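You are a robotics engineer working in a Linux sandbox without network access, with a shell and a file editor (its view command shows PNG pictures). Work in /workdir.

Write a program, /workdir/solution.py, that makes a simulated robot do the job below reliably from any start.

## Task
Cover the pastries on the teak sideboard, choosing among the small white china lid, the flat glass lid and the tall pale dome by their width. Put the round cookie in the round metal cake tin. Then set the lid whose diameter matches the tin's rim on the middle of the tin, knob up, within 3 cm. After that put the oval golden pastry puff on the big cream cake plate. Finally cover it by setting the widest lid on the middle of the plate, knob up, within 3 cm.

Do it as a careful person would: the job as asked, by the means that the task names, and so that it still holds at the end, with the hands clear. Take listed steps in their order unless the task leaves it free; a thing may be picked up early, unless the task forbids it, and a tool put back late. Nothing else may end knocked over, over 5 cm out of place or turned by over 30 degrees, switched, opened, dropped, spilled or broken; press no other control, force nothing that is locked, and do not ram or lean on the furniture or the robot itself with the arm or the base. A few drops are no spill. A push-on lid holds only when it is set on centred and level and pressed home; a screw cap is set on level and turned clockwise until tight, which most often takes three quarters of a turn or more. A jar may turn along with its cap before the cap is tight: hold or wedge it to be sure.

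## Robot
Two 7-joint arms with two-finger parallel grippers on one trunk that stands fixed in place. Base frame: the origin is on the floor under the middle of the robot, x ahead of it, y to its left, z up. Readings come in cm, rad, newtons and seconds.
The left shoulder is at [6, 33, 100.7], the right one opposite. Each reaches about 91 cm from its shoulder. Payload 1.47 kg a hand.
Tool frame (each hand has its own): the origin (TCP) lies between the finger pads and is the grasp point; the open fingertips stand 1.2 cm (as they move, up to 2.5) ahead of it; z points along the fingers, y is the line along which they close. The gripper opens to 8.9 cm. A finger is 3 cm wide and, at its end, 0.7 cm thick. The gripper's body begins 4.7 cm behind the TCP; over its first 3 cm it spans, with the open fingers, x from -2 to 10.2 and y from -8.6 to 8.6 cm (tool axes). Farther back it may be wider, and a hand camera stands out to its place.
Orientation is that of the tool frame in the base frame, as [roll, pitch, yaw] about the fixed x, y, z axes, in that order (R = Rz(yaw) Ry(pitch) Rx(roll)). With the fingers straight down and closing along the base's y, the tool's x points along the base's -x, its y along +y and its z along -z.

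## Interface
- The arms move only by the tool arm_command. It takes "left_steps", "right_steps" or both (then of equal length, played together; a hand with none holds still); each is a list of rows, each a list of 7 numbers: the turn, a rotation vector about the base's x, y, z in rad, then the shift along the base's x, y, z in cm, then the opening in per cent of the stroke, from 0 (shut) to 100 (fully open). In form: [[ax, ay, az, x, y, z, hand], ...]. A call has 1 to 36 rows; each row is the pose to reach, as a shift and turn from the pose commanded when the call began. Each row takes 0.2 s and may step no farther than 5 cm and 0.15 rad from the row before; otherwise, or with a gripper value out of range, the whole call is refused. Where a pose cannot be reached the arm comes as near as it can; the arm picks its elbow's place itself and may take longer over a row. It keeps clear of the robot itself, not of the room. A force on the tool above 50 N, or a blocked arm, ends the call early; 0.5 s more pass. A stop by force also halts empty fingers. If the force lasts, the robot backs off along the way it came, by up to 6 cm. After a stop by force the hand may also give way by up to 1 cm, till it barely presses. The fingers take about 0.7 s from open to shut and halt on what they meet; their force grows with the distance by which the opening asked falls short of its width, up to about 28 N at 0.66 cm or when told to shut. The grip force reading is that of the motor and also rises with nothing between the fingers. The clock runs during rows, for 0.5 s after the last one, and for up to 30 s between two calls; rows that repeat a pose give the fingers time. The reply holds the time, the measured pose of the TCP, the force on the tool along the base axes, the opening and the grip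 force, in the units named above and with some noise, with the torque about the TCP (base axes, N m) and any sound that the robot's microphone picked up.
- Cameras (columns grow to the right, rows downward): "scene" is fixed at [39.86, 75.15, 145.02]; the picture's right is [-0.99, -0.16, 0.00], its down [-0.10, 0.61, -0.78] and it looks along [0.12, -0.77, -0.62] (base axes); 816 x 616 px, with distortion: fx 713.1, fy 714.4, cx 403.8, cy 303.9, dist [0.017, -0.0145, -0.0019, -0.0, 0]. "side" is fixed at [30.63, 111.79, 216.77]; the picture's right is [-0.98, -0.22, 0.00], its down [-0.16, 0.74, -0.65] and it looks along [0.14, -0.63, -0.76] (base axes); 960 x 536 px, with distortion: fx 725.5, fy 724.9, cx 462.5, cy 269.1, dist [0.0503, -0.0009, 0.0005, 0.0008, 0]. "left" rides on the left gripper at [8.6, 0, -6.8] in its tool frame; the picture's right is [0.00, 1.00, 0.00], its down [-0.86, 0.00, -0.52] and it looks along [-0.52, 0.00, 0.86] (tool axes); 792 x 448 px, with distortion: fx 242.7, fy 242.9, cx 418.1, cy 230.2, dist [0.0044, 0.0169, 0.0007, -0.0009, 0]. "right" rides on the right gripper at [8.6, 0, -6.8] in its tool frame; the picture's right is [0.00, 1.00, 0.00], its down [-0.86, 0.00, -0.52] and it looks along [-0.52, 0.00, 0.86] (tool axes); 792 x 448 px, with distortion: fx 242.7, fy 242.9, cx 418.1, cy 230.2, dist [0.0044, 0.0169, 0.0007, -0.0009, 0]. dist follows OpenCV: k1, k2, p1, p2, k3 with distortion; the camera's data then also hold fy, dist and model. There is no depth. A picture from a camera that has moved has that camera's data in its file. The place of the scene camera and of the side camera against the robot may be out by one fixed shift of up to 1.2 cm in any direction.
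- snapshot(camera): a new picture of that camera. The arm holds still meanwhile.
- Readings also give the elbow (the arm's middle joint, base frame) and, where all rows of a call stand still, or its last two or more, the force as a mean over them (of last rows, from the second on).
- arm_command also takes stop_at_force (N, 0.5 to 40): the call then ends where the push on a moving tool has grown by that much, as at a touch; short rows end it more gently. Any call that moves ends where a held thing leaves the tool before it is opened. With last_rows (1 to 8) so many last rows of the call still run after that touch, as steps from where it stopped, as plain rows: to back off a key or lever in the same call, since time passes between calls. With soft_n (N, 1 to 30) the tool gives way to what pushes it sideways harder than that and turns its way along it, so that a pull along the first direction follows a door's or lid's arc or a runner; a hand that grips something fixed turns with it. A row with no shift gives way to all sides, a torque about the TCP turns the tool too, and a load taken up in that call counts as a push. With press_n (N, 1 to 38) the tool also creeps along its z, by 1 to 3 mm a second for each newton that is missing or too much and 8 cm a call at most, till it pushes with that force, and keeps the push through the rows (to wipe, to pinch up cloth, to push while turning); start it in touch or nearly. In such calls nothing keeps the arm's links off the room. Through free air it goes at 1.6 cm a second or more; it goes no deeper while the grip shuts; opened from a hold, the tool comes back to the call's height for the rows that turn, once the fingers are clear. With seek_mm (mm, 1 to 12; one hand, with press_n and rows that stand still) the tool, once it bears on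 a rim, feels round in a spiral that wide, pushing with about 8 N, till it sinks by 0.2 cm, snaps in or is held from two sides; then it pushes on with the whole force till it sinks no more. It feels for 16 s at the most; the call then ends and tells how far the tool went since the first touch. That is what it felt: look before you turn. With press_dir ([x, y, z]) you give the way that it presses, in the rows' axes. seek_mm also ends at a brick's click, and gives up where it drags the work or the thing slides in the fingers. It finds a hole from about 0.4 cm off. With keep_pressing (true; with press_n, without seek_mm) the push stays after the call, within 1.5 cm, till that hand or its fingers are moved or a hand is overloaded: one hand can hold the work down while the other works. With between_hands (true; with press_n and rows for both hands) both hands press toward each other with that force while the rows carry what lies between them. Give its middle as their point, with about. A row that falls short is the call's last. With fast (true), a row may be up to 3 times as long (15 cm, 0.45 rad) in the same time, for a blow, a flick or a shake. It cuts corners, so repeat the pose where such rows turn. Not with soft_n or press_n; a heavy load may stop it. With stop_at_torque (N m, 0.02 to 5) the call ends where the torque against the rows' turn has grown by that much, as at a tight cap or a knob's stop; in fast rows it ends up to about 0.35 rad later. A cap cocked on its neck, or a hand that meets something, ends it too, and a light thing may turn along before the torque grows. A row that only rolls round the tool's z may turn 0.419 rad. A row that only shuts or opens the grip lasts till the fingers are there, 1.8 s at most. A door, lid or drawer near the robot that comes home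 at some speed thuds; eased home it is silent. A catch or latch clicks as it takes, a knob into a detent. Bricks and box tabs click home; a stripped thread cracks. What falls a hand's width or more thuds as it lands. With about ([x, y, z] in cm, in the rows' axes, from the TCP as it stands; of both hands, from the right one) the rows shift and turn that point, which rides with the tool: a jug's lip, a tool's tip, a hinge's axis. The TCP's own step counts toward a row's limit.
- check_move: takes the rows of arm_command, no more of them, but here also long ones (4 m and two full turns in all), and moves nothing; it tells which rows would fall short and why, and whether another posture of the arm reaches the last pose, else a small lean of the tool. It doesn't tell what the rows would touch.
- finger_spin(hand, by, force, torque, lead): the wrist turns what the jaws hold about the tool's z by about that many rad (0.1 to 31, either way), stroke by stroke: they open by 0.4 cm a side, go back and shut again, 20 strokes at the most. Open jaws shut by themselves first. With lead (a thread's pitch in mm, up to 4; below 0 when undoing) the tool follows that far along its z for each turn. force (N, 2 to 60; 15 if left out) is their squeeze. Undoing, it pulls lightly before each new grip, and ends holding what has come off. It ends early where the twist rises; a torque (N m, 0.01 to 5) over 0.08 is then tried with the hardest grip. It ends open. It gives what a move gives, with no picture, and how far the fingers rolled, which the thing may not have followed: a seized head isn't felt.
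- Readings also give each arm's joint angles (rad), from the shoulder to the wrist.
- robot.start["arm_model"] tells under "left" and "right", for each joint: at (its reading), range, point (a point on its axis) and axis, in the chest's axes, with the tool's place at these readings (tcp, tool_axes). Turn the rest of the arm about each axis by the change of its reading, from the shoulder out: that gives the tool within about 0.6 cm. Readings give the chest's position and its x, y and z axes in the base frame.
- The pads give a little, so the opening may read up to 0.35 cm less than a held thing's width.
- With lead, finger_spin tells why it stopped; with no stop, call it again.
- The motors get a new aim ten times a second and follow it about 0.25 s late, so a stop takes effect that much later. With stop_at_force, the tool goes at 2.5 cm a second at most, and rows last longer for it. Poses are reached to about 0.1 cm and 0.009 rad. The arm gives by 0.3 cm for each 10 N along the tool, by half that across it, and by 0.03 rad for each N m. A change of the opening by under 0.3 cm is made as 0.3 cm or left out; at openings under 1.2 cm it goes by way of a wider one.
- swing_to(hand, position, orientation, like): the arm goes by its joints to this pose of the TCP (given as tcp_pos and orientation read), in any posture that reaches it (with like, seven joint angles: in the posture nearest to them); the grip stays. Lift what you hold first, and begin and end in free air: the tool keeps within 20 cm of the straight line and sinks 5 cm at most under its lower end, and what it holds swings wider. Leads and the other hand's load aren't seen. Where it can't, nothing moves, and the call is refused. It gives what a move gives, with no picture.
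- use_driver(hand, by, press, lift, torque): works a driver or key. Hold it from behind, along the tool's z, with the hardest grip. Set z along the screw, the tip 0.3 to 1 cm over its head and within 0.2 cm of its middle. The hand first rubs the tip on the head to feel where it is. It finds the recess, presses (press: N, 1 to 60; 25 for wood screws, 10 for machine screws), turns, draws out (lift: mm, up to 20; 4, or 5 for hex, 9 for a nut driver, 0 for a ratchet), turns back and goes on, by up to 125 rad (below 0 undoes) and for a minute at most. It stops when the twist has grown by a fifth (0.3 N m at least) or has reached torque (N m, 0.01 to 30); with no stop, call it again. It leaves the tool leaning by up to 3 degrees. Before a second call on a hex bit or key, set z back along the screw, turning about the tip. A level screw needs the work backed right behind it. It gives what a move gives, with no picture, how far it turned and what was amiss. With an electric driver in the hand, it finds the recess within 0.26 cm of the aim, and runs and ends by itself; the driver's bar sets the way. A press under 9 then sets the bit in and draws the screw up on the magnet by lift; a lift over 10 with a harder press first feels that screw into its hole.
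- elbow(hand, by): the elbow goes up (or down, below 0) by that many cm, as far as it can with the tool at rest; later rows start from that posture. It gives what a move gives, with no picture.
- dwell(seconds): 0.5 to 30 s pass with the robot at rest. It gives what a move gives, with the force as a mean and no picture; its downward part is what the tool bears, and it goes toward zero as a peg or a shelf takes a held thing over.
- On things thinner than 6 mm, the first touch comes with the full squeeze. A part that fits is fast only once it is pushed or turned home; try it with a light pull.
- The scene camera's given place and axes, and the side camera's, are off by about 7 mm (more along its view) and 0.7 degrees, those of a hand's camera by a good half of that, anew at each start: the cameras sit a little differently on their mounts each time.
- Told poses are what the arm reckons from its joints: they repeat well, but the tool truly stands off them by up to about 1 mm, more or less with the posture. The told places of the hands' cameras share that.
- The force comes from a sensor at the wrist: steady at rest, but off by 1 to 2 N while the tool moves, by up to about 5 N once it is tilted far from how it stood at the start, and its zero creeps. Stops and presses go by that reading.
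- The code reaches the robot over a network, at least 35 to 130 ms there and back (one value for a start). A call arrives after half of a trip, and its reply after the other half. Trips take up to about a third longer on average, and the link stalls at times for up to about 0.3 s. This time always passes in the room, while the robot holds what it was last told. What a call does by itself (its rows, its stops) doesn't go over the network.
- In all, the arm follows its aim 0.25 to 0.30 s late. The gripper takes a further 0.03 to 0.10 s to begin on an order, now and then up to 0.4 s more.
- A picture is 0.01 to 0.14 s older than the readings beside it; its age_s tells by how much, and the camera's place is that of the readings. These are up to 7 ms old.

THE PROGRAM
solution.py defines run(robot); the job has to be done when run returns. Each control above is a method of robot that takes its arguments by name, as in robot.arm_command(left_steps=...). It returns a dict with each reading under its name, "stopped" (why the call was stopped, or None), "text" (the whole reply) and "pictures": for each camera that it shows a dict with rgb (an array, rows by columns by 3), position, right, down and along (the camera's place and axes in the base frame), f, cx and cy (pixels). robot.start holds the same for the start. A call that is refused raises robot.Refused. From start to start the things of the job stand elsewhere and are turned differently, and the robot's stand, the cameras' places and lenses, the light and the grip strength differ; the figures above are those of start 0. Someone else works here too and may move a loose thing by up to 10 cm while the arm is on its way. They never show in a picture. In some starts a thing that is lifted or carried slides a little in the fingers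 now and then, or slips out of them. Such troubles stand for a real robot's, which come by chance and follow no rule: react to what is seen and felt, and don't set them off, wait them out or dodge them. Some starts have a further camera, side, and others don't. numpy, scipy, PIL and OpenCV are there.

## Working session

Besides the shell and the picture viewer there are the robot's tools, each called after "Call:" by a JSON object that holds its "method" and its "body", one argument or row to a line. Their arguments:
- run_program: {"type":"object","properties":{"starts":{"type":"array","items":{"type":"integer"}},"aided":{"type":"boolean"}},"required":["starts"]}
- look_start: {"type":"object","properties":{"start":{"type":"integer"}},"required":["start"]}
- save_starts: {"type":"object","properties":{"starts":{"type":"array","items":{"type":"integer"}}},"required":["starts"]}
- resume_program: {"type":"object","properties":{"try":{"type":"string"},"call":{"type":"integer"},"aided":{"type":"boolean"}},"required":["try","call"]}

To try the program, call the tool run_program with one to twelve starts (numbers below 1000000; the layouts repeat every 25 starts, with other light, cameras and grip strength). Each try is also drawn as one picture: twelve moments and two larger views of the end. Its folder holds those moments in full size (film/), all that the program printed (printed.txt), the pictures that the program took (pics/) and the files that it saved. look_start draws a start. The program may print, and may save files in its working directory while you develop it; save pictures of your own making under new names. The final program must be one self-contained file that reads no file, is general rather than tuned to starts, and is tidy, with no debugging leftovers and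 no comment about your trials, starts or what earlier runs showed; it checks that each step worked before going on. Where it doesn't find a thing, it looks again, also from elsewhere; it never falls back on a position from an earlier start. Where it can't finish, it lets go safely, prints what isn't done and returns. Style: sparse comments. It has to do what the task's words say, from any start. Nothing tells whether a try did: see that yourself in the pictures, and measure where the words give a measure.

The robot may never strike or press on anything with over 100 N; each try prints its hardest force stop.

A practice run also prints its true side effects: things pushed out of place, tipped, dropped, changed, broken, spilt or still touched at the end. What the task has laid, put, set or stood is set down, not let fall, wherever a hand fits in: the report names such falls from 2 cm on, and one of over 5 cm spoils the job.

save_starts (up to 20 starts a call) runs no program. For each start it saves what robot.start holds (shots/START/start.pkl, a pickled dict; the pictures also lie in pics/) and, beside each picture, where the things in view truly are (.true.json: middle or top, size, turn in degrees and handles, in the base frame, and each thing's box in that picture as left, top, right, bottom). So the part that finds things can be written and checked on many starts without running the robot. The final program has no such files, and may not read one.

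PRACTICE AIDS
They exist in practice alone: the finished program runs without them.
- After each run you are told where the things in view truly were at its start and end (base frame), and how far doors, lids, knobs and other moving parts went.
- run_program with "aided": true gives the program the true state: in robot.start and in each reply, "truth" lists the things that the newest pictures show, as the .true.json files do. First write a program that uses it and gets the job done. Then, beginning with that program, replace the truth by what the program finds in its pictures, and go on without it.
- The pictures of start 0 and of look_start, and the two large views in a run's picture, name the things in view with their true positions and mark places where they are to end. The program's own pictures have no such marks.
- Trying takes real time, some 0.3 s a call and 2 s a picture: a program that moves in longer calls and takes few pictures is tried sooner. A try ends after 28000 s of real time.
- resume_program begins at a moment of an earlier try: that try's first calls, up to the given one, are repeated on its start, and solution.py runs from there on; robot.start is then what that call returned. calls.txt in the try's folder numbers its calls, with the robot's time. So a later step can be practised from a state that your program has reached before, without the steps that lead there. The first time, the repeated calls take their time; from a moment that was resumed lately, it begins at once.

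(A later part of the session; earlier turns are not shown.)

Call:
{"method": "resume_program", "body": {
  "try": "106_start7221",
  "call": 90
}}

```text
start 7221: the program ran to its end; ended at 140 s after 0 calls; force stops 0; side effects: curry puff is still touched; picture: runs/108_start7221/film.png
truly, at the start (base frame, cm): cashew cookie middle [52.6, -20.1, 83.4], turned -178.0 degrees; round cake tin middle [54.0, -5.0, 86.0], turned -90.0 degrees; glass pot lid middle [74.0, -4.0, 85.2], turned -90.0 degrees; curry puff middle [51.7, -30.4, 84.3], turned 166.0 degrees; cake plate middle [58.0, 20.0, 83.9], turned -90.0 degrees; cake dome middle [67.7, -24.0, 89.5], turned -90.0 degrees; china mug lid middle [47.0, 37.0, 84.5], turned -90.0 degrees
truly, at the end (base frame, cm): cashew cookie middle [54.0, -2.2, 83.7], turned 180.0 degrees; round cake tin middle [53.9, -2.0, 86.0], turned -90.0 degrees; glass pot lid middle [53.9, -1.9, 91.2], turned -89.0 degrees; curry puff middle [51.6, -30.5, 84.2], turned 162.0 degrees; cake plate middle [58.0, 20.0, 83.9], turned -90.0 degrees; cake dome middle [67.7, -24.0, 89.5], turned -90.0 degrees; big black oven door middle [43.0, -62.4, 103.1], turned to 0.0 degrees (shut 0.0, open 88.0); pink towel middle [51.4, -66.0, 117.3], its own corners [[40.9, -33.8, 103.7], [42.0, -100.9, 104.9], [72.2, -98.2, 113.3], [72.1, -34.3, 113.0]], 69% lying open; teak sideboard eighth door middle [42.0, -17.1, 45.7], turned to 0.0 degrees (shut 0.0, open 100.0)
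truly, parts that move: big black oven door turns from 0 (shut) to 88 (open) degrees: 0 at the start, 0 to 0 on the way, 0 at the end; teak sideboard eighth door turns from 0 (shut) to 100 (open) degrees: 0 at the start, 0 to 0 on the way, 0 at the end
time: 140.4|left_tcp_pos: [51.24, -29.84, 86.71]|left_orientation: [2.9, -0.501, -0.241]|left_force: [0.9, 0.7, 0.6]|left_mean force: [0.93, 0.72, 0.57]|left_ft_torque: [-0.06, 0.12, -0.09]|left_finger_gap: 3.4|left_finger_force: 4.3|left joints allow a turn about the tool's z of: [4.189, -2.793]|stopped in row 1 (left hand): the held thing left the tool; the commanded pose is now the measured one
```

Call:
{"method": "resume_program", "body": {
  "try": "106_start7221",
  "call": 100
}}

```text
start 7221: the program ran to its end; ended at 155 s after 0 calls; force stops 0; side effects: none; picture: runs/109_start7221/film.png
truly, at the start (base frame, cm): cashew cookie middle [52.6, -20.1, 83.4], turned -178.0 degrees; round cake tin middle [54.0, -5.0, 86.0], turned -90.0 degrees; glass pot lid middle [74.0, -4.0, 85.2], turned -90.0 degrees; curry puff middle [51.7, -30.4, 84.3], turned 166.0 degrees; cake plate middle [58.0, 20.0, 83.9], turned -90.0 degrees; cake dome middle [67.7, -24.0, 89.5], turned -90.0 degrees; china mug lid middle [47.0, 37.0, 84.5], turned -90.0 degrees
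truly, at the end (base frame, cm): cashew cookie middle [54.0, -2.2, 83.7], turned 180.0 degrees; round cake tin middle [53.9, -2.0, 86.0], turned -90.0 degrees; glass pot lid middle [53.9, -1.9, 91.2], turned -89.0 degrees; curry puff middle [47.5, -20.4, 84.2], turned 172.0 degrees; cake plate middle [58.0, 20.0, 83.9], turned -90.0 degrees; cake dome middle [67.7, -24.0, 89.5], turned -90.0 degrees; big black oven door middle [43.0, -62.4, 103.1], turned to 0.0 degrees (shut 0.0, open 88.0); pink towel middle [51.4, -66.0, 117.3], its own corners [[40.9, -33.8, 103.7], [42.0, -100.9, 104.9], [72.2, -98.2, 113.3], [72.1, -34.3, 113.0]], 69% lying open
truly, parts that move: big black oven door turns from 0 (shut) to 88 (open) degrees: 0 at the start, 0 to 0 on the way, 0 at the end; teak sideboard eighth door turns from 0 (shut) to 100 (open) degrees: 0 at the start, 0 to 0 on the way, 0 at the end
time: 155.4|left_tcp_pos: [44.71, -18.44, 95.99]|left_orientation: [2.897, -0.496, -0.056]|left_force: [0.6, 1.0, 0.4]|left_ft_torque: [-0.11, 0.08, -0.1]|left_finger_gap: 4.8|left_finger_force: 0.1|left joints allow a turn about the tool's z of: [4.363, -2.793]
```

Call:
{"method": "resume_program", "body": {
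  "try": "106_start7221",
  "call": 116
}}

```text
start 7221: the program ran to its end; ended at 170 s after 0 calls; force stops 0; side effects: none; picture: runs/110_start7221/film.png
truly, at the start (base frame, cm): cashew cookie middle [52.6, -20.1, 83.4], turned -178.0 degrees; round cake tin middle [54.0, -5.0, 86.0], turned -90.0 degrees; glass pot lid middle [74.0, -4.0, 85.2], turned -90.0 degrees; curry puff middle [51.7, -30.4, 84.3], turned 166.0 degrees; cake plate middle [58.0, 20.0, 83.9], turned -90.0 degrees; cake dome middle [67.7, -24.0, 89.5], turned -90.0 degrees; china mug lid middle [47.0, 37.0, 84.5], turned -90.0 degrees
truly, at the end (base frame, cm): cashew cookie middle [54.0, -2.2, 83.7], turned 180.0 degrees; round cake tin middle [53.9, -2.0, 86.0], turned -90.0 degrees; glass pot lid middle [53.9, -1.9, 91.2], turned -89.0 degrees; curry puff middle [47.4, -20.5, 84.2], turned 169.0 degrees; cake plate middle [58.0, 20.0, 83.9], turned -90.0 degrees; cake dome middle [67.7, -24.0, 89.5], turned -90.0 degrees; big black oven door middle [43.0, -62.4, 103.1], turned to 0.0 degrees (shut 0.0, open 88.0); pink towel middle [51.4, -66.0, 117.3], its own corners [[40.9, -33.8, 103.7], [42.0, -100.9, 104.9], [72.2, -98.2, 113.3], [72.1, -34.3, 113.0]], 69% lying open; teak sideboard eighth door middle [42.0, -17.1, 45.7], turned to 0.0 degrees (shut 0.0, open 100.0)
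truly, parts that move: big black oven door turns from 0 (shut) to 88 (open) degrees: 0 at the start, 0 to 0 on the way, 0 at the end; teak sideboard eighth door turns from 0 (shut) to 100 (open) degrees: 0 at the start, 0 to 0 on the way, 0 at the end
time: 169.8|left_tcp_pos: [46.84, -20.34, 85.93]|left_orientation: [3.082, -0.3, -0.167]|left_force: [0.5, 0.4, 0.4]|left_mean force: [0.51, 0.38, 0.5]|left_ft_torque: [-0.06, 0.08, -0.03]|left_finger_gap: 4.04|left_finger_force: 0.0|left joints allow a turn about the tool's z of: [4.363, -2.793]
```

Call:
{"method": "resume_program", "body": {
  "try": "106_start7221",
  "call": 117
}}

```text
start 7221: the program ran to its end; ended at 172 s after 0 calls; force stops 0; side effects: curry puff broken; curry puff is still touched; picture: runs/111_start7221/film.png
truly, at the start (base frame, cm): cashew cookie middle [52.6, -20.1, 83.4], turned -178.0 degrees; round cake tin middle [54.0, -5.0, 86.0], turned -90.0 degrees; glass pot lid middle [74.0, -4.0, 85.2], turned -90.0 degrees; curry puff middle [51.7, -30.4, 84.3], turned 166.0 degrees; cake plate middle [58.0, 20.0, 83.9], turned -90.0 degrees; cake dome middle [67.7, -24.0, 89.5], turned -90.0 degrees; china mug lid middle [47.0, 37.0, 84.5], turned -90.0 degrees
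truly, at the end (base frame, cm): cashew cookie middle [54.0, -2.2, 83.7], turned 180.0 degrees; round cake tin middle [53.9, -2.0, 86.0], turned -90.0 degrees; glass pot lid middle [53.9, -1.9, 91.2], turned -89.0 degrees; curry puff middle [47.4, -20.6, 84.3], turned 169.0 degrees; cake plate middle [58.0, 20.0, 83.9], turned -90.0 degrees; cake dome middle [67.7, -24.0, 89.5], turned -90.0 degrees; big black oven door middle [43.0, -62.4, 103.1], turned to 0.0 degrees (shut 0.0, open 88.0); pink towel middle [51.4, -66.0, 117.3], its own corners [[40.9, -33.8, 103.7], [42.0, -100.9, 104.9], [72.2, -98.2, 113.3], [72.1, -34.3, 113.0]], 69% lying open; teak sideboard eighth door middle [42.0, -17.1, 45.7], turned to 0.0 degrees (shut 0.0, open 100.0)
truly, parts that move: big black oven door turns from 0 (shut) to 88 (open) degrees: 0 at the start, 0 to 0 on the way, 0 at the end; teak sideboard eighth door turns from 0 (shut) to 100 (open) degrees: 0 at the start, 0 to 0 on the way, 0 at the end
time: 171.5|left_tcp_pos: [46.85, -20.36, 85.96]|left_orientation: [3.08, -0.302, -0.167]|left_force: [0.7, 0.3, 2.4]|left_mean force: [0.42, 0.47, 1.26]|left_ft_torque: [-0.06, 0.09, -0.02]|left_finger_gap: 3.2|left_finger_force: 7.0|left joints allow a turn about the tool's z of: [4.363, -2.793]
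```

Call:
{"method": "resume_program", "body": {
  "try": "106_start7221",
  "call": 128
}}

```text
start 7221: the program ran to its end; ended at 188 s after 0 calls; force stops 0; side effects: curry puff broken; picture: runs/112_start7221/film.png
truly, at the start (base frame, cm): cashew cookie middle [52.6, -20.1, 83.4], turned -178.0 degrees; round cake tin middle [54.0, -5.0, 86.0], turned -90.0 degrees; glass pot lid middle [74.0, -4.0, 85.2], turned -90.0 degrees; curry puff middle [51.7, -30.4, 84.3], turned 166.0 degrees; cake plate middle [58.0, 20.0, 83.9], turned -90.0 degrees; cake dome middle [67.7, -24.0, 89.5], turned -90.0 degrees; china mug lid middle [47.0, 37.0, 84.5], turned -90.0 degrees
truly, at the end (base frame, cm): cashew cookie middle [54.0, -2.2, 83.7], turned 180.0 degrees; round cake tin middle [53.9, -2.0, 86.0], turned -90.0 degrees; glass pot lid middle [53.9, -1.9, 91.2], turned -89.0 degrees; curry puff middle [58.1, 19.9, 85.0], turned -93.0 degrees; cake plate middle [58.0, 20.0, 83.9], turned -90.0 degrees; cake dome middle [67.7, -24.0, 89.5], turned -90.0 degrees; drinking glass middle [70.0, 37.0, 88.8], turned -90.0 degrees; china mug lid middle [47.0, 37.0, 84.5], turned -90.0 degrees; drinking glass middle [56.0, 45.0, 88.8], turned -90.0 degrees; big black oven door middle [43.0, -62.4, 103.1], turned to 0.0 degrees (shut 0.0, open 88.0); pink towel middle [51.4, -66.0, 117.3], its own corners [[40.9, -33.8, 103.7], [42.0, -100.9, 104.9], [72.2, -98.2, 113.3], [72.1, -34.3, 113.0]], 69% lying open
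truly, parts that move: big black oven door turns from 0 (shut) to 88 (open) degrees: 0 at the start, 0 to 0 on the way, 0 at the end; teak sideboard eighth door turns from 0 (shut) to 100 (open) degrees: 0 at the start, 0 to 0 on the way, 0 at the end
time: 188.2|left_tcp_pos: [57.71, 17.87, 96.51]|left_orientation: [3.089, -0.307, 1.529]|left_force: [-0.7, 0.6, -0.9]|left_ft_torque: [-0.08, -0.09, -0.04]|left_finger_gap: 4.84|left_finger_force: 0.1|left joints allow a turn about the tool's z of: [5.061, -1.92]
```

```bash
cd /workdir; ls; ls src bak; cat build.sh; wc -l src/*.py
```

```text
__pycache__
around.sh
ba.pkl
ba1.py
ba2.py
bak
build.sh
camz.py
carve.py
chk.py
chk2.py
chk3.py
ck.sh
ckcmp.py
ckfake.py
ckg.py
cls.py
corner.py
data.py
dbg.py
deep.py
dg.sh
ev1.pkl
ev1.py
ev2.py
ev3.py
expc.py
expd.py
fake.py
fin.py
fin2.py
flip10.py
fp.py
fp2.py
fq.sh
holds.py
kn.py
lean1.py
lean2.py
lib_dev.py
lm.py
lm2.py
m.png
m2.png
mkdrop.py
mont.py
moved.py
near.py
ortho.py
ortho2.py
ov.py
parts
pics
pl.py
post10.py
probe.py
puffm.sh
r1.txt
r2.txt
realmoves.py
replay.py
rm1.py
rm2.py
rp.py
runs
shots
slat1.py
slides.py
slips.py
solution.py
src
start0
sub.py
sv.py
sw10.py
sw11.py
tin1.py
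tin2.py
tr.sh
up10.py
upmap.py
upmap2.py
upmap3.py
v
wb.py
bak:
solution_023.py
solution_034.py
solution_036.py
solution_049.py
solution_053.py
solution_074.py
solution_096.py
src_018
src_023
src_027
src_034
src_036
src_049
src_053
src_074
src_089
src_093
src_094
src_096

src:
a_model.py
aided.py
aided_tail.py
b_view.py
c_motion.py
c_sight.py
d_job.py
dev.py
exp1.py
exp10.py
exp11.py
exp12.py
exp2.py
exp3.py
exp4.py
exp5.py
exp6.py
exp7.py
exp8.py
exp9.py
inject.py
noside.py
#!/bin/bash
cd /workdir/src; cat a_model.py b_view.py c_motion.py c_sight.py d_job.py > ../solution.py
for p in "$@"; do cat $p.py >> ../solution.py; done
cd ..; python -m py_compile solution.py && wc -l solution.py
   326 src/a_model.py
    71 src/aided.py
    44 src/aided_tail.py
   112 src/b_view.py
   209 src/c_motion.py
   206 src/c_sight.py
   460 src/d_job.py
    78 src/dev.py
    11 src/exp1.py
    28 src/exp10.py
    33 src/exp11.py
    15 src/exp12.py
    42 src/exp2.py
    28 src/exp3.py
    11 src/exp4.py
    18 src/exp5.py
    25 src/exp6.py
    27 src/exp7.py
    18 src/exp8.py
    18 src/exp9.py
    24 src/inject.py
     1 src/noside.py
  1805 total
```

```bash
cd /workdir; cat src/d_job.py
```

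```text
@dataclass
class Grip:
    hand: str
    thing: Thing
    heading: float
    tilt: float
    roll: float
    shy: float          # from 0 for a deep grip to 1 for the very fingertips
    swing: float        # turn between taking and setting down
    short: float        # how far short of the middle it is set down, to spare reach
    aside: np.ndarray   # shift of the hover pose
    path: list          # shifts and tips by which the thing is drawn out
    posture: tuple      # from which the arm comes, if not from its present one

    def __post_init__(self):
        self.facing = self.heading + np.arctan(np.tan(self.roll) * np.sin(self.tilt))     # of the pads, seen from above
        self.span = self.thing.span(self.facing)

    def pose(self, base, tip=0):
        return tipped(self.level(base, self.heading), base, np.add(self.thing.lean, tip))

    def level(self, base, heading):
        return grip_pose(self.thing, base, self.roll, self.tilt, heading, self.span, self.shy)

    def hover(self):
        return backed_off(self.pose(self.thing.at), 6, 4) + self.aside

    def drawn_out(self):
        return [self.pose(self.thing.at + shift, tip) for shift, tip in self.path]

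    def shaky(self):
        return self.span > 2.2 * self.thing.pinch[1] or abs(self.roll) > 0.15 or self.shy > 0.4


class Job(Sight):
    def __init__(self, robot):
        super().__init__(robot)
        self.mishaps, self.trail, self.shifted = [], [], []
        self.undone = ["cookie into the tin", "matching lid on the tin", "puff onto the plate", "widest lid on the plate"]

    def in_place(self, thing, vessel):
        if thing.lost or vessel.lost:
            return False
        off = thing.at - vessel.seat(thing)
        room = 2.0 if thing.knob else vessel.radius - thing.radius if vessel.height > 3 else 4.0
        return np.hypot(*off[:2]) < room and abs(off[2]) < 1 and np.hypot(*thing.lean) < 0.15

    def arch(self, thing, start, goal):
        """Heights over the straight way, at the SHARES, at which the thing clears what is beneath even if it slides in the fingers."""
        if goal[2] == TOP:
            return 1.2 * SHARES
        solids = self.solids(thing)[len(FURNITURE):] * [1, 1, 1, 1, 1, 1, 1, 0]
        points = np.linspace(start, goal + 0 * start, 41, axis=-2)
        beneath = np.stack([level < thing.radius + 1.5 for level, _ in self.room.gaps(points, solids)], -1)
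        ground = np.where(beneath, solids[:, 2] + solids[:, 5], TOP + 0.8).max(-1)
        steps = maximum_filter1d(ground, 11, mode="nearest") - points[..., 2]
        clearance = (2.6 if thing.knob else 1.6) + thing.radius * np.sin(np.hypot(*thing.lean))
        return np.concatenate([steps[..., ::5], ground[..., -1:] - goal[2]], -1) + clearance

    def way_out(self, thing, goal):
        """Shifts of the thing's base, and how it is tipped there, by which it is drawn out from what hems it in.

        A lid under the blind cannot be lifted far, so its near edge is raised to pass over the plate's rim.
        """
        solids, raised, start = self.solids(thing), 1.05 * UP[:3], thing.at + 2.6 * UP[:3]
        if goal[2] == TOP:
            return [(0 * raised if thing.knob else raised, 0)]

        def under_blind(places):
            return self.room.from_base(places)[..., 0] + thing.radius - FURNITURE[0, 0]

        roofed = thing.height < 3 and under_blind(start) > 0
        fixed = np.arange(len(solids)) < len(FURNITURE)
        bottoms, tops = solids[:, 2] - solids[:, 5], solids[:, 2] + solids[:, 5]
        beside = (tops > start[2] - (0.6 if roofed else 2.4)) & (bottoms < start[2] + thing.height)
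        above = fixed & (bottoms < start[2] + thing.height + 10)
        if thing.flat() or any(level < thing.radius - 1 for level, _ in self.room.gaps(thing.at, solids[beside & ~fixed])):
            return [(raised, 0), (start - thing.at, 0)]

        def places(trials):
            return start + bundle(trials[..., ::2], trials[..., 1::2], 0)

        def cost(trials):
            stops = np.concatenate([places(0 * trials[:, :2]), places(trials), np.tile(goal, (len(trials), 1, 1))], 1)
            points = np.linspace(stops[:, 1:], stops[:, :-1], 10, endpoint=False, axis=2)
            gaps = np.stack([level for level, _ in self.room.gaps(points, solids)], -1) - thing.radius
            close = np.maximum(0, 2.5 - gaps) ** 2 + 10 * np.maximum(0, 0.5 - gaps)
            tight = close[:, :2][..., beside].reshape(len(trials), 20, -1)
            cramped = (np.maximum(0, [[6], [14]] - (gaps[:, :2, 0][..., above] + thing.radius)) * [[0.6], [0.25]]) ** 2
            brink = np.maximum(0, thing.radius + 5 - self.room.from_base(stops[:, 1:3])[..., 0]) ** 2
            return ((tight.max(1) + tight.mean(1)).sum(1) + 3 * close[:, 1, 0][:, above].sum(1) + cramped.sum((1, 2))
                    + close[:, 2][..., above].max(1).sum(1) + 0.4 * self.arch(thing, stops[:, 2], goal).mean(1)
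                    + 0.5 * brink.sum(1) + 0.15 * np.linalg.norm(np.diff(stops[:, :3], axis=1), axis=-1).sum(1))

        stops = places(search(cost, [-5, -5, -18, -18], [5, 5, 18, 18], usual=0, size=256, rounds=6)[0])
        tips = roofed * np.clip(0.22 - 0.04 * under_blind(stops), 0, 0.3)
        shifts = stops - thing.at + np.outer(thing.radius * np.sin(tips), UP[:3])
        return [(raised, 0), *zip(shifts, np.outer(tips, self.room.turn[:2, 1])), (shifts[-1], 0)]

    def way_over(self, grip, pose, start, goal):
        """From a pose that holds the thing at `start`: the poses along its arch, on the goal, and drawn back."""
        toward = (self.arms[grip.hand].points[0] - goal) * [1, 1, 0]
        down = grip.level(goal + np.multiply.outer(grip.short, toward / np.linalg.norm(toward)), grip.heading + grip.swing)
        way = [pose + share * (down - pose) + rise * UP for share, rise in zip(SHARES, self.arch(grip.thing, start, goal))]
        return [*way, down, backed_off(down, 5, 5)]

    def course(self, grip, goal):
        """Key poses from taking the thing to leaving it at the goal."""
        keys = [grip.pose(grip.thing.at), *grip.drawn_out()]
        return keys + self.way_over(grip, keys[-1], grip.thing.at + grip.path[-1][0], goal)

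    def plan_grip(self, hand, posture, thing, goal, path, size):
        """The best way for this hand to take the thing and to set it down, with its cost."""
        solids = np.r_[self.solids(thing), self.parked(other(hand))]
        easy, here = (posture[1][5], posture[1]) if posture else (self.bearing(hand, thing.at), self.pose(hand))
        swing = self.bearing(hand, goal) - self.bearing(hand, thing.at)
        tilts, roll, liking = ((0, 1.35), 0, 0.8) if thing.knob else ((-0.65, 1.0), 0.25, 0)
        if thing.flat():
            tilts, roll = (-0.5, 0.5), 0

        def grips(trials):
            return Grip(hand, thing, *trials.T[:6], bundle(*trials.T[6:], 0, 0, 0, 0), path, posture)

        def cost(trials):
            grip = grips(trials)
            keys = [grip.hover(), *self.course(grip, goal)]
            length, width = thing.pinch[:2]
            slant = (length ** 2 - width ** 2) * np.sin(2 * (grip.facing - thing.yaw)) * 2 / grip.span ** 2
            by_corners = (thing.flat() and goal[2] > TOP) * ramp(np.abs(grip.tilt), 0.11, 0.19)
            unease = ((8 if thing.knob else 20 if roll else 150) * (grip.tilt - liking) ** 2 + 30 * by_corners + 300 * grip.roll ** 2
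                      + np.abs(grip.swing) + 6 * grip.short ** 2 + 0.15 * (grip.aside ** 2).sum(-1) + np.abs(grip.heading - here[5])
                      + 100 * slant ** 2 + 8 * (grip.span - 2 * width) + 20 * grip.shy + 8 * self.screened(thing, eye_of(keys[0])))
            return self.strain(hand, np.stack(keys, 1), thing.opening(grip.facing), solids, True, thing.margin, posture) + unease

        best, value = search(cost, [easy - 3, tilts[0], -roll, 0, -1.7, 0, -5, -5],
                             [easy + 3, tilts[1], roll, bool(thing.knob), 1.7, thing.leeway(), 5, 5],
                             [easy if thing.knob else np.nan, np.nan, np.nan, 0, swing, 0, 0, 0], size, rounds=6)
        return grips(best), value

    def choose_grip(self, thing, goal):
        """Plan for the hand at work; while no good plan is found, try the other hand, other postures and a harder search."""
        plans, path, idle = [], self.way_out(thing, goal), other(self.hand)
        turned = [(hand, posture, 300, 40) for hand in HANDS for posture in self.turned_over(hand, thing.at) if not thing.knob]
        for hand, posture, size, good in ((self.hand, None, 96, 25), (idle, None, 96, 40), *turned,
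                                          (self.hand, None, 400, 60), (idle, None, 400, 0)):
            grip, value = self.plan_grip(hand, posture, thing, goal, path, size)
            doubt = 12 * (hand == idle or bool(posture)) + (40 if posture else 20) * self.mishaps.count((hand, thing))
            plans.append((value + doubt, value, grip))
            rank, value, grip = min(plans, key=lambda plan: plan[0])
            if rank < good:
                break
        return grip, value

    def clearing(self, thing):
        """The most open spot nearby to which the thing could slide; for a flat one, where a hand can stand upright."""
        solids, shares = self.solids(thing), np.linspace(0, 1, 8)[:, None]
        standing = (solids[:, 2] - solids[:, 5] < thing.at[2] + thing.height) & (solids[:, 2] + solids[:, 5] > thing.at[2] + 0.5)

        def crowding(trials):
            places = thing.at + shares * bundle(*trials.T[:2], 0)[:, None]
            gaps = np.stack([level for level, _ in self.room.gaps(places, solids)], -1)
            scrape = np.maximum(0, np.minimum(gaps[:, 0], thing.radius + 1) - gaps.min(1))[:, standing]
            brink = np.maximum(0, thing.radius + 3.5 - self.room.from_base(places[:, -1])[:, 0])
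            cost = (np.maximum(0, thing.radius + 8 - gaps[:, -1]) ** 2).sum(1) + 100 * (scrape.sum(1) + brink)
            if thing.flat():
                upright = grip_pose(thing, places[:, -1], 0, 0.1, trials[:, 2], thing.span(0), 0)[:, None]
                strains = [self.strain(hand, upright, thing.opening(0), solids, lead_in=True) for hand in HANDS]
                cost += 2 * np.min(strains, 0, initial=40)
            return cost + np.linalg.norm(trials[:, :2], axis=1)

        return np.append(thing.at[:2] + search(crowding, [-12, -12, -2.5], [12, 12, 2.5], size=192)[0][:2], TOP)

    def plan_slide(self, thing, goal):
        """The hand, and the poses by which its shut fingertips come down on the thing's top and slide it toward the goal.

        A knob that stands between two slats of the blind shows that the fingers fit there too; it follows the slats out.
        """
        solids, spot, out = self.solids(thing), thing.at + [0, 0, thing.height], np.zeros(6)
        if thing.knob:
            (depth, along, _), halves = self.room.from_base(thing.at), FURNITURE[[0, 0]]
            halves[0, 3], halves[1, 2] = along - thing.knob[0], along + thing.knob[0]
            solids, spot = np.r_[self.room.boxes(halves), solids[1:]], thing.at + self.room.turn @ [-0.6, 0, thing.knob[1]]
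            out[:3] = max(0, depth + thing.knob[0] - FURNITURE[0, 0]) * self.room.turn @ [-1, -0.2, 0]
        rest = np.r_[(goal - thing.at)[:2], 0, 0, 0, 0] - out

        def poses(trials):
            tilt, heading, share = trials.T
            touch = backed_off(bundle(*spot, 0, tilt, heading), fingertip(0), 0)
            touch[:, :3] += 1.5 * np.sign(tilt)[:, None] * tool_axes(touch)[..., 0]
            end = touch + out + np.outer(share, rest)
            return np.stack([backed_off(touch, 6, 2), backed_off(touch, 1.5, 1.5), touch + 1.3 * UP, touch,
                             touch + out, end, backed_off(end, 4, 4)], 1)

        def cost(hand, trials):
            askew = bool(thing.knob) * (trials[:, 1] - self.room.heading)
            return (self.strain(hand, poses(trials), 0, np.r_[solids, self.parked(other(hand))], True)
                    + 50 * askew ** 2 + 15 * (1 - trials[:, 2]) + 15 * (hand != self.hand))

        plans = {hand: search(lambda trials: cost(hand, trials), [-0.9, -3.6, 0.3], [1.3, 3.6, 1], rounds=6) for hand in HANDS}
        hand = min(HANDS, key=lambda hand: plans[hand][1])
        if plans[hand][1] > 1.5 * HOPELESS:
            raise Stuck(f"the {thing.name} is out of reach")
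        return hand, poses(plans[hand][0][None])[0]

    def draw_out(self, thing, goal):
        """Slide a low thing that the fingers cannot get round into the open."""
        place, (hand, keys) = thing.at, self.plan_slide(thing, goal)
        self.take_up(hand)
        self.asked[hand] = 0
        self.travel(hand, keys[0])
        self.look_again(thing, self.view(hand))
        if thing.lost or np.linalg.norm(thing.at - place) > 1:
            return
        _, near, above, touch, out, end, _ = keys + np.r_[thing.at - place, 0, 0, 0]
        if self.move(hand, [near, above, touch - UP], stride=0.4, stop_at_force=3) and abs(self.pose(hand)[2] - touch[2]) < 0.8:
            pose, press = self.pose(hand), 12 if thing.knob else 3
            self.move(hand, [pose] * 4 + [pose + out - touch, pose + end - touch], stride=0.4, press_n=press, press_dir=[0, 0, -1])
            thing.at = thing.at + (end - touch)[:3]
        self.move(hand, [self.pose(hand) + 1.3 * UP, backed_off(self.pose(hand), 5, 3)])

    def approach(self, grip, goal, cost):
        """Bring the open fingers round the thing, looking at each stage.

        False if anything there has moved, or if the elbow has gone where the way on costs more than was planned.
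        """
        hand, thing = grip.hand, grip.thing
        place, yaw, course, solids = thing.at, thing.yaw, np.array([self.course(grip, goal)]), self.solids(thing)
        self.take_up(hand)
        self.asked[hand] = float(thing.opening(grip.facing))
        if grip.posture:
            self.turn_over(hand, grip.posture, grip.hover())
        else:
            self.travel(hand, grip.hover())
        views = self.views()
        self.look_again(thing, views[0])

        def as_planned(leeway):
            turned = thing.oval and abs(wrap(2 * (thing.yaw - yaw))) > 0.45
            cramped = self.strain(hand, course, self.asked[hand], solids)[0] > cost + 30
            return not (thing.lost or turned or cramped) and np.linalg.norm(thing.at - place) < leeway

        if self.check_others(thing, views) > 1 or not as_planned(1.2):
            return False
        clear = not self.move(hand, backed_off(grip.pose(thing.at), 2, 1), stop_at_force=8)
        self.look_again(thing, self.view(hand))
        if clear and as_planned(1.5):
            place, clear = thing.at, self.settle(grip)
            views = self.views()
            self.check_others(thing, views)
            if self.check(thing, views[:1]) < 0.7 and clear:
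                thing.at = place
                return True
        if not clear:
            self.mishaps.append((hand, thing))
            thing.margin = min(thing.margin + 0.3, 0.6)
        self.move(hand, backed_off(self.pose(hand), 4, 4))
        return False

    def settle(self, grip):
        """Lower the fingers round the thing; for a flat one, so far that they rest on the top once they are closed."""
        hand, thing = grip.hand, grip.thing
        pose = grip.pose(thing.at)
        if not thing.flat():
            self.move(hand, [backed_off(pose, 2, 1), pose], stride=0.5, stop_at_force=5)
            return np.linalg.norm((self.pose(hand) - pose)[:3]) < 0.4
        growth = fingertip(grip.span) - fingertip(self.gap(hand))
        self.move(hand, [backed_off(pose, 2, 1), pose + 0.8 * UP], stride=0.5, stop_at_force=5)
        self.move(hand, pose - 0.7 * UP, stride=0.2, stop_at_force=3)
        touch = self.pose(hand)
        return touch[2] < pose[2] - growth + 0.45 and not self.move(hand, touch + (growth - 0.14) * UP)

    def holds(self, grip):
        return 1.1 * grip.thing.pinch[1] < self.gap(grip.hand) < grip.span + 0.8 and self.squeeze(grip.hand) > 1.6

    def pinch(self, grip):
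        """Close on a brittle pastry until it is held with about 10 N.

        Each step aims straight at a firm hold, since jaws that stall at a feeble touch may snap shut.
        """
        hand, thing = grip.hand, grip.thing
        gap = thing.span(grip.facing) + 0.1
        while gap > 1.1 * thing.pinch[1]:
            self.set_gap(hand, gap)
            force = self.squeeze(hand)
            if force > 5.5:
                return
            step = (JAW_STEP + thing.give * gap) * (1 - force / 8)
            if step < JAW_STEP:
                self.set_gap(hand, gap + 0.8)     # a fine step needs a run-up
            gap -= step

    def carry(self, grip, keys, stride):
        """Take the held thing through the key poses, noting the way, and go on if it only shifts in the fingers."""
        hand, way = grip.hand, between(np.vstack([self.pose(grip.hand), keys]), stride, 0.13)
        while len(way):
            stopped = self.move(hand, way, stride=1.2 * stride)
            passed = self.nearest(hand, way) + 1 if stopped else len(way)
            self.trail, way = [*self.trail, *way[:passed]], way[passed:]
            if self.holds(grip) and self.squeeze(hand) < 3:
                self.set_gap(hand, self.asked[hand] - JAW_STEP)
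            if not self.holds(grip):
                raise Stuck(f"the {grip.thing.name} slipped out")
            if stopped and "left the tool" not in stopped:
                raise Stuck(stopped)
        grip.thing.at = self.held_at(grip)

    def lift(self, grip):
        self.held, self.trail = grip, [self.pose(grip.hand)]
        if grip.thing.knob:
            self.set_gap(grip.hand, 0)
        else:
            self.pinch(grip)
        if not self.holds(grip):
            raise Stuck(f"the fingers missed the {grip.thing.name}")
        keys = grip.drawn_out()
        self.carry(grip, keys[:1], 0.5)
        self.carry(grip, keys, 1.5)

    def cross(self, grip, goal):
        """Carry the held thing to just over the goal, turning as suits best now; gives the height for setting it down."""
        solids, pose, start = self.solids(grip.thing), self.pose(grip.hand), self.held_at(grip)
        turned = pose[5] - grip.heading

        def cost(trials):
            grip.swing, grip.short = trials.T
            keys = np.stack(self.way_over(grip, pose, start, goal), 1)
            return self.strain(grip.hand, keys, grip.span + 1, solids) + np.abs(grip.swing - turned) + 6 * grip.short ** 2

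        (grip.swing, grip.short), value = search(cost, [turned - 1.7, 0], [turned + 1.7, grip.thing.leeway()], size=32)
        if value > HOPELESS:
            raise Stuck(f"the place for the {grip.thing.name} is out of reach")
        *way, down, _ = self.way_over(grip, pose, start, goal)
        self.carry(grip, way, 3)
        return down[2]

    def deliver(self, grip, vessel):
        for _ in range(4):
            level = self.cross(grip, vessel.seat(grip.thing))
            if self.check(vessel, self.views()) < 0.8 and self.lower(grip, level):
                return
        vessel.lost = True
        raise Stuck(f"the {grip.thing.name} does not come to rest on the {vessel.name}")

    def lower(self, grip, level):
        """Go down until the held thing is borne; False if that is not felt with the hand at about this level.

        With a flat thing the hand stops just short, since fingertips that land tighten their grip.
        """
        hand, flat, (force, creep) = grip.hand, grip.thing.flat(), (4.5, 0.2) if grip.thing.knob else (2, 0.07)
        for height, stride, push in ((1.8, 0.5, force + 2.5), (0.45, 2.5 * creep, force + 0.5), (0.25 if flat else -1, creep, force)):
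            pose = self.pose(hand)
            touched = self.move(hand, pose + (level + height - pose[2]) * UP, stride=stride, stop_at_force=push)
            if not self.holds(grip):
                return True
        return (touched or flat) and self.pose(hand)[2] < level + 1.6

    def release(self):
        grip, self.held = self.held, None
        hand, thing = grip.hand, grip.thing
        thing.yaw += self.pose(hand)[5] - grip.heading
        thing.at, thing.lean, thing.lost, thing.fell = self.held_at(grip), (0, 0), True, not self.holds(grip)
        self.set_gap(hand, max(self.gap(hand), 2 * thing.pinch[1]) + (2.0 if thing.knob else 1.0))
        pose = self.pose(hand)
        self.move(hand, [backed_off(pose, 2, 1), backed_off(pose, 5, 5)])

    def held_at(self, grip):
        pose = self.pose(grip.hand)
        return pose[:3] - grip_pose(grip.thing, np.zeros(3), *pose[3:], grip.span, grip.shy)[:3]

    def put_back(self):
        """After a mishap: take what is still held back along its way, and set it down where it was."""
        grip = self.held
        if self.holds(grip):
            self.move(grip.hand, [*self.trail[:0:-1], self.trail[0] + 1.8 * UP], stride=1.5)
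            self.lower(grip, self.trail[0][2])
        self.release()

    def try_once(self, thing, vessel):
        """Carry the thing to the vessel or, if it cannot be held well where it lies, only into the open."""
        self.turn_back()
        goal, direct, solids = vessel.seat(thing), True, self.solids(thing)
        grip, cost = self.choose_grip(thing, goal)
        awkward = (grip.shaky() or thing.flat() and cost > 40) and self.shifted.count(thing) < 2
        if (awkward or cost > HOPELESS) and thing.at[2] < TOP + 1.5:
            spot = self.clearing(thing)
            if np.linalg.norm(spot - thing.at) > 2:
                shifting, shifting_cost = self.choose_grip(thing, spot)
                if cost > HOPELESS or shifting_cost < cost + 30:
                    goal, direct, grip, cost = spot, False, shifting, shifting_cost
        if cost > HOPELESS:
            if direct or thing.height > 3:
                raise Stuck(f"the {thing.name} is out of reach")
            self.draw_out(thing, goal)
        elif self.approach(grip, goal, cost):
            if np.abs(self.solids(thing) - solids).max() > 1:
                grip.path = self.way_out(thing, goal)
            self.lift(grip)
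            if direct:
                self.deliver(grip, vessel)
            else:
                self.lower(grip, self.cross(grip, goal))
                self.shifted.append(thing)
            self.release()

    def bring(self, thing, vessel):
        """Put the thing in or on the vessel, and see that it is there. If it fell there, it is set down anew."""
        for tries_left in range(11, -1, -1):
            for item in (vessel, thing):
                if item.lost and not self.seek(item):
                    raise Stuck(f"the {item.name} is nowhere to be seen")
            if self.in_place(thing, vessel) and not (thing.fell and tries_left > 3):
                return
            if not tries_left:
                raise Stuck(f"the {thing.name} could not be brought to the {vessel.name}")
            try:
                self.try_once(thing, vessel)
            except Stuck as trouble:
                print(f"Trying again: {trouble}")
                self.mishaps.append((self.hand, thing))
                if self.held:
                    self.put_back()
                else:
                    self.seek(thing)
            views = self.views()
            thing.lost = not self.find(thing, views)
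            if not thing.lost:
                self.check(thing, views[:1])     # the hand's camera is the nearest, and has the last word
            self.check_others(thing, views)

    def do(self):
        self.survey()
        cookie, puff, tin, plate, *lids = self.things
        lids = [lid for lid in lids if lid.width]
        if len(lids) < 2 or not tin.width:
            raise Stuck("the tin and the lids could not be measured")
        fitting, widest = min(lids, key=lambda lid: abs(lid.width - tin.width)), max(lids, key=lambda lid: lid.width)
        if fitting is widest or abs(fitting.width - tin.width) > 2:
            raise Stuck("no lid of the tin's width is to be seen")
        steps = [(cookie, tin), (fitting, tin), (puff, plate), (widest, plate)]
        for thing, vessel in steps:
            self.bring(thing, vessel)
            self.undone.pop(0)
        self.undone = ["the last check of both lids"]
        self.watch(self.room.to_base(MIDDLE), 38)
        views = self.views()
        for lid, vessel in steps[1::2]:
            lid.lost = not self.find(lid, views)
            self.bring(lid, vessel)


def run(robot):
    job = Job(robot)
    try:
        job.do()
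    except (Stuck, robot.Refused) as trouble:
        if job.held:
            job.put_back()
        print(f"Stopped: {trouble}. Not done: {'; '.join(job.undone)}.")
```

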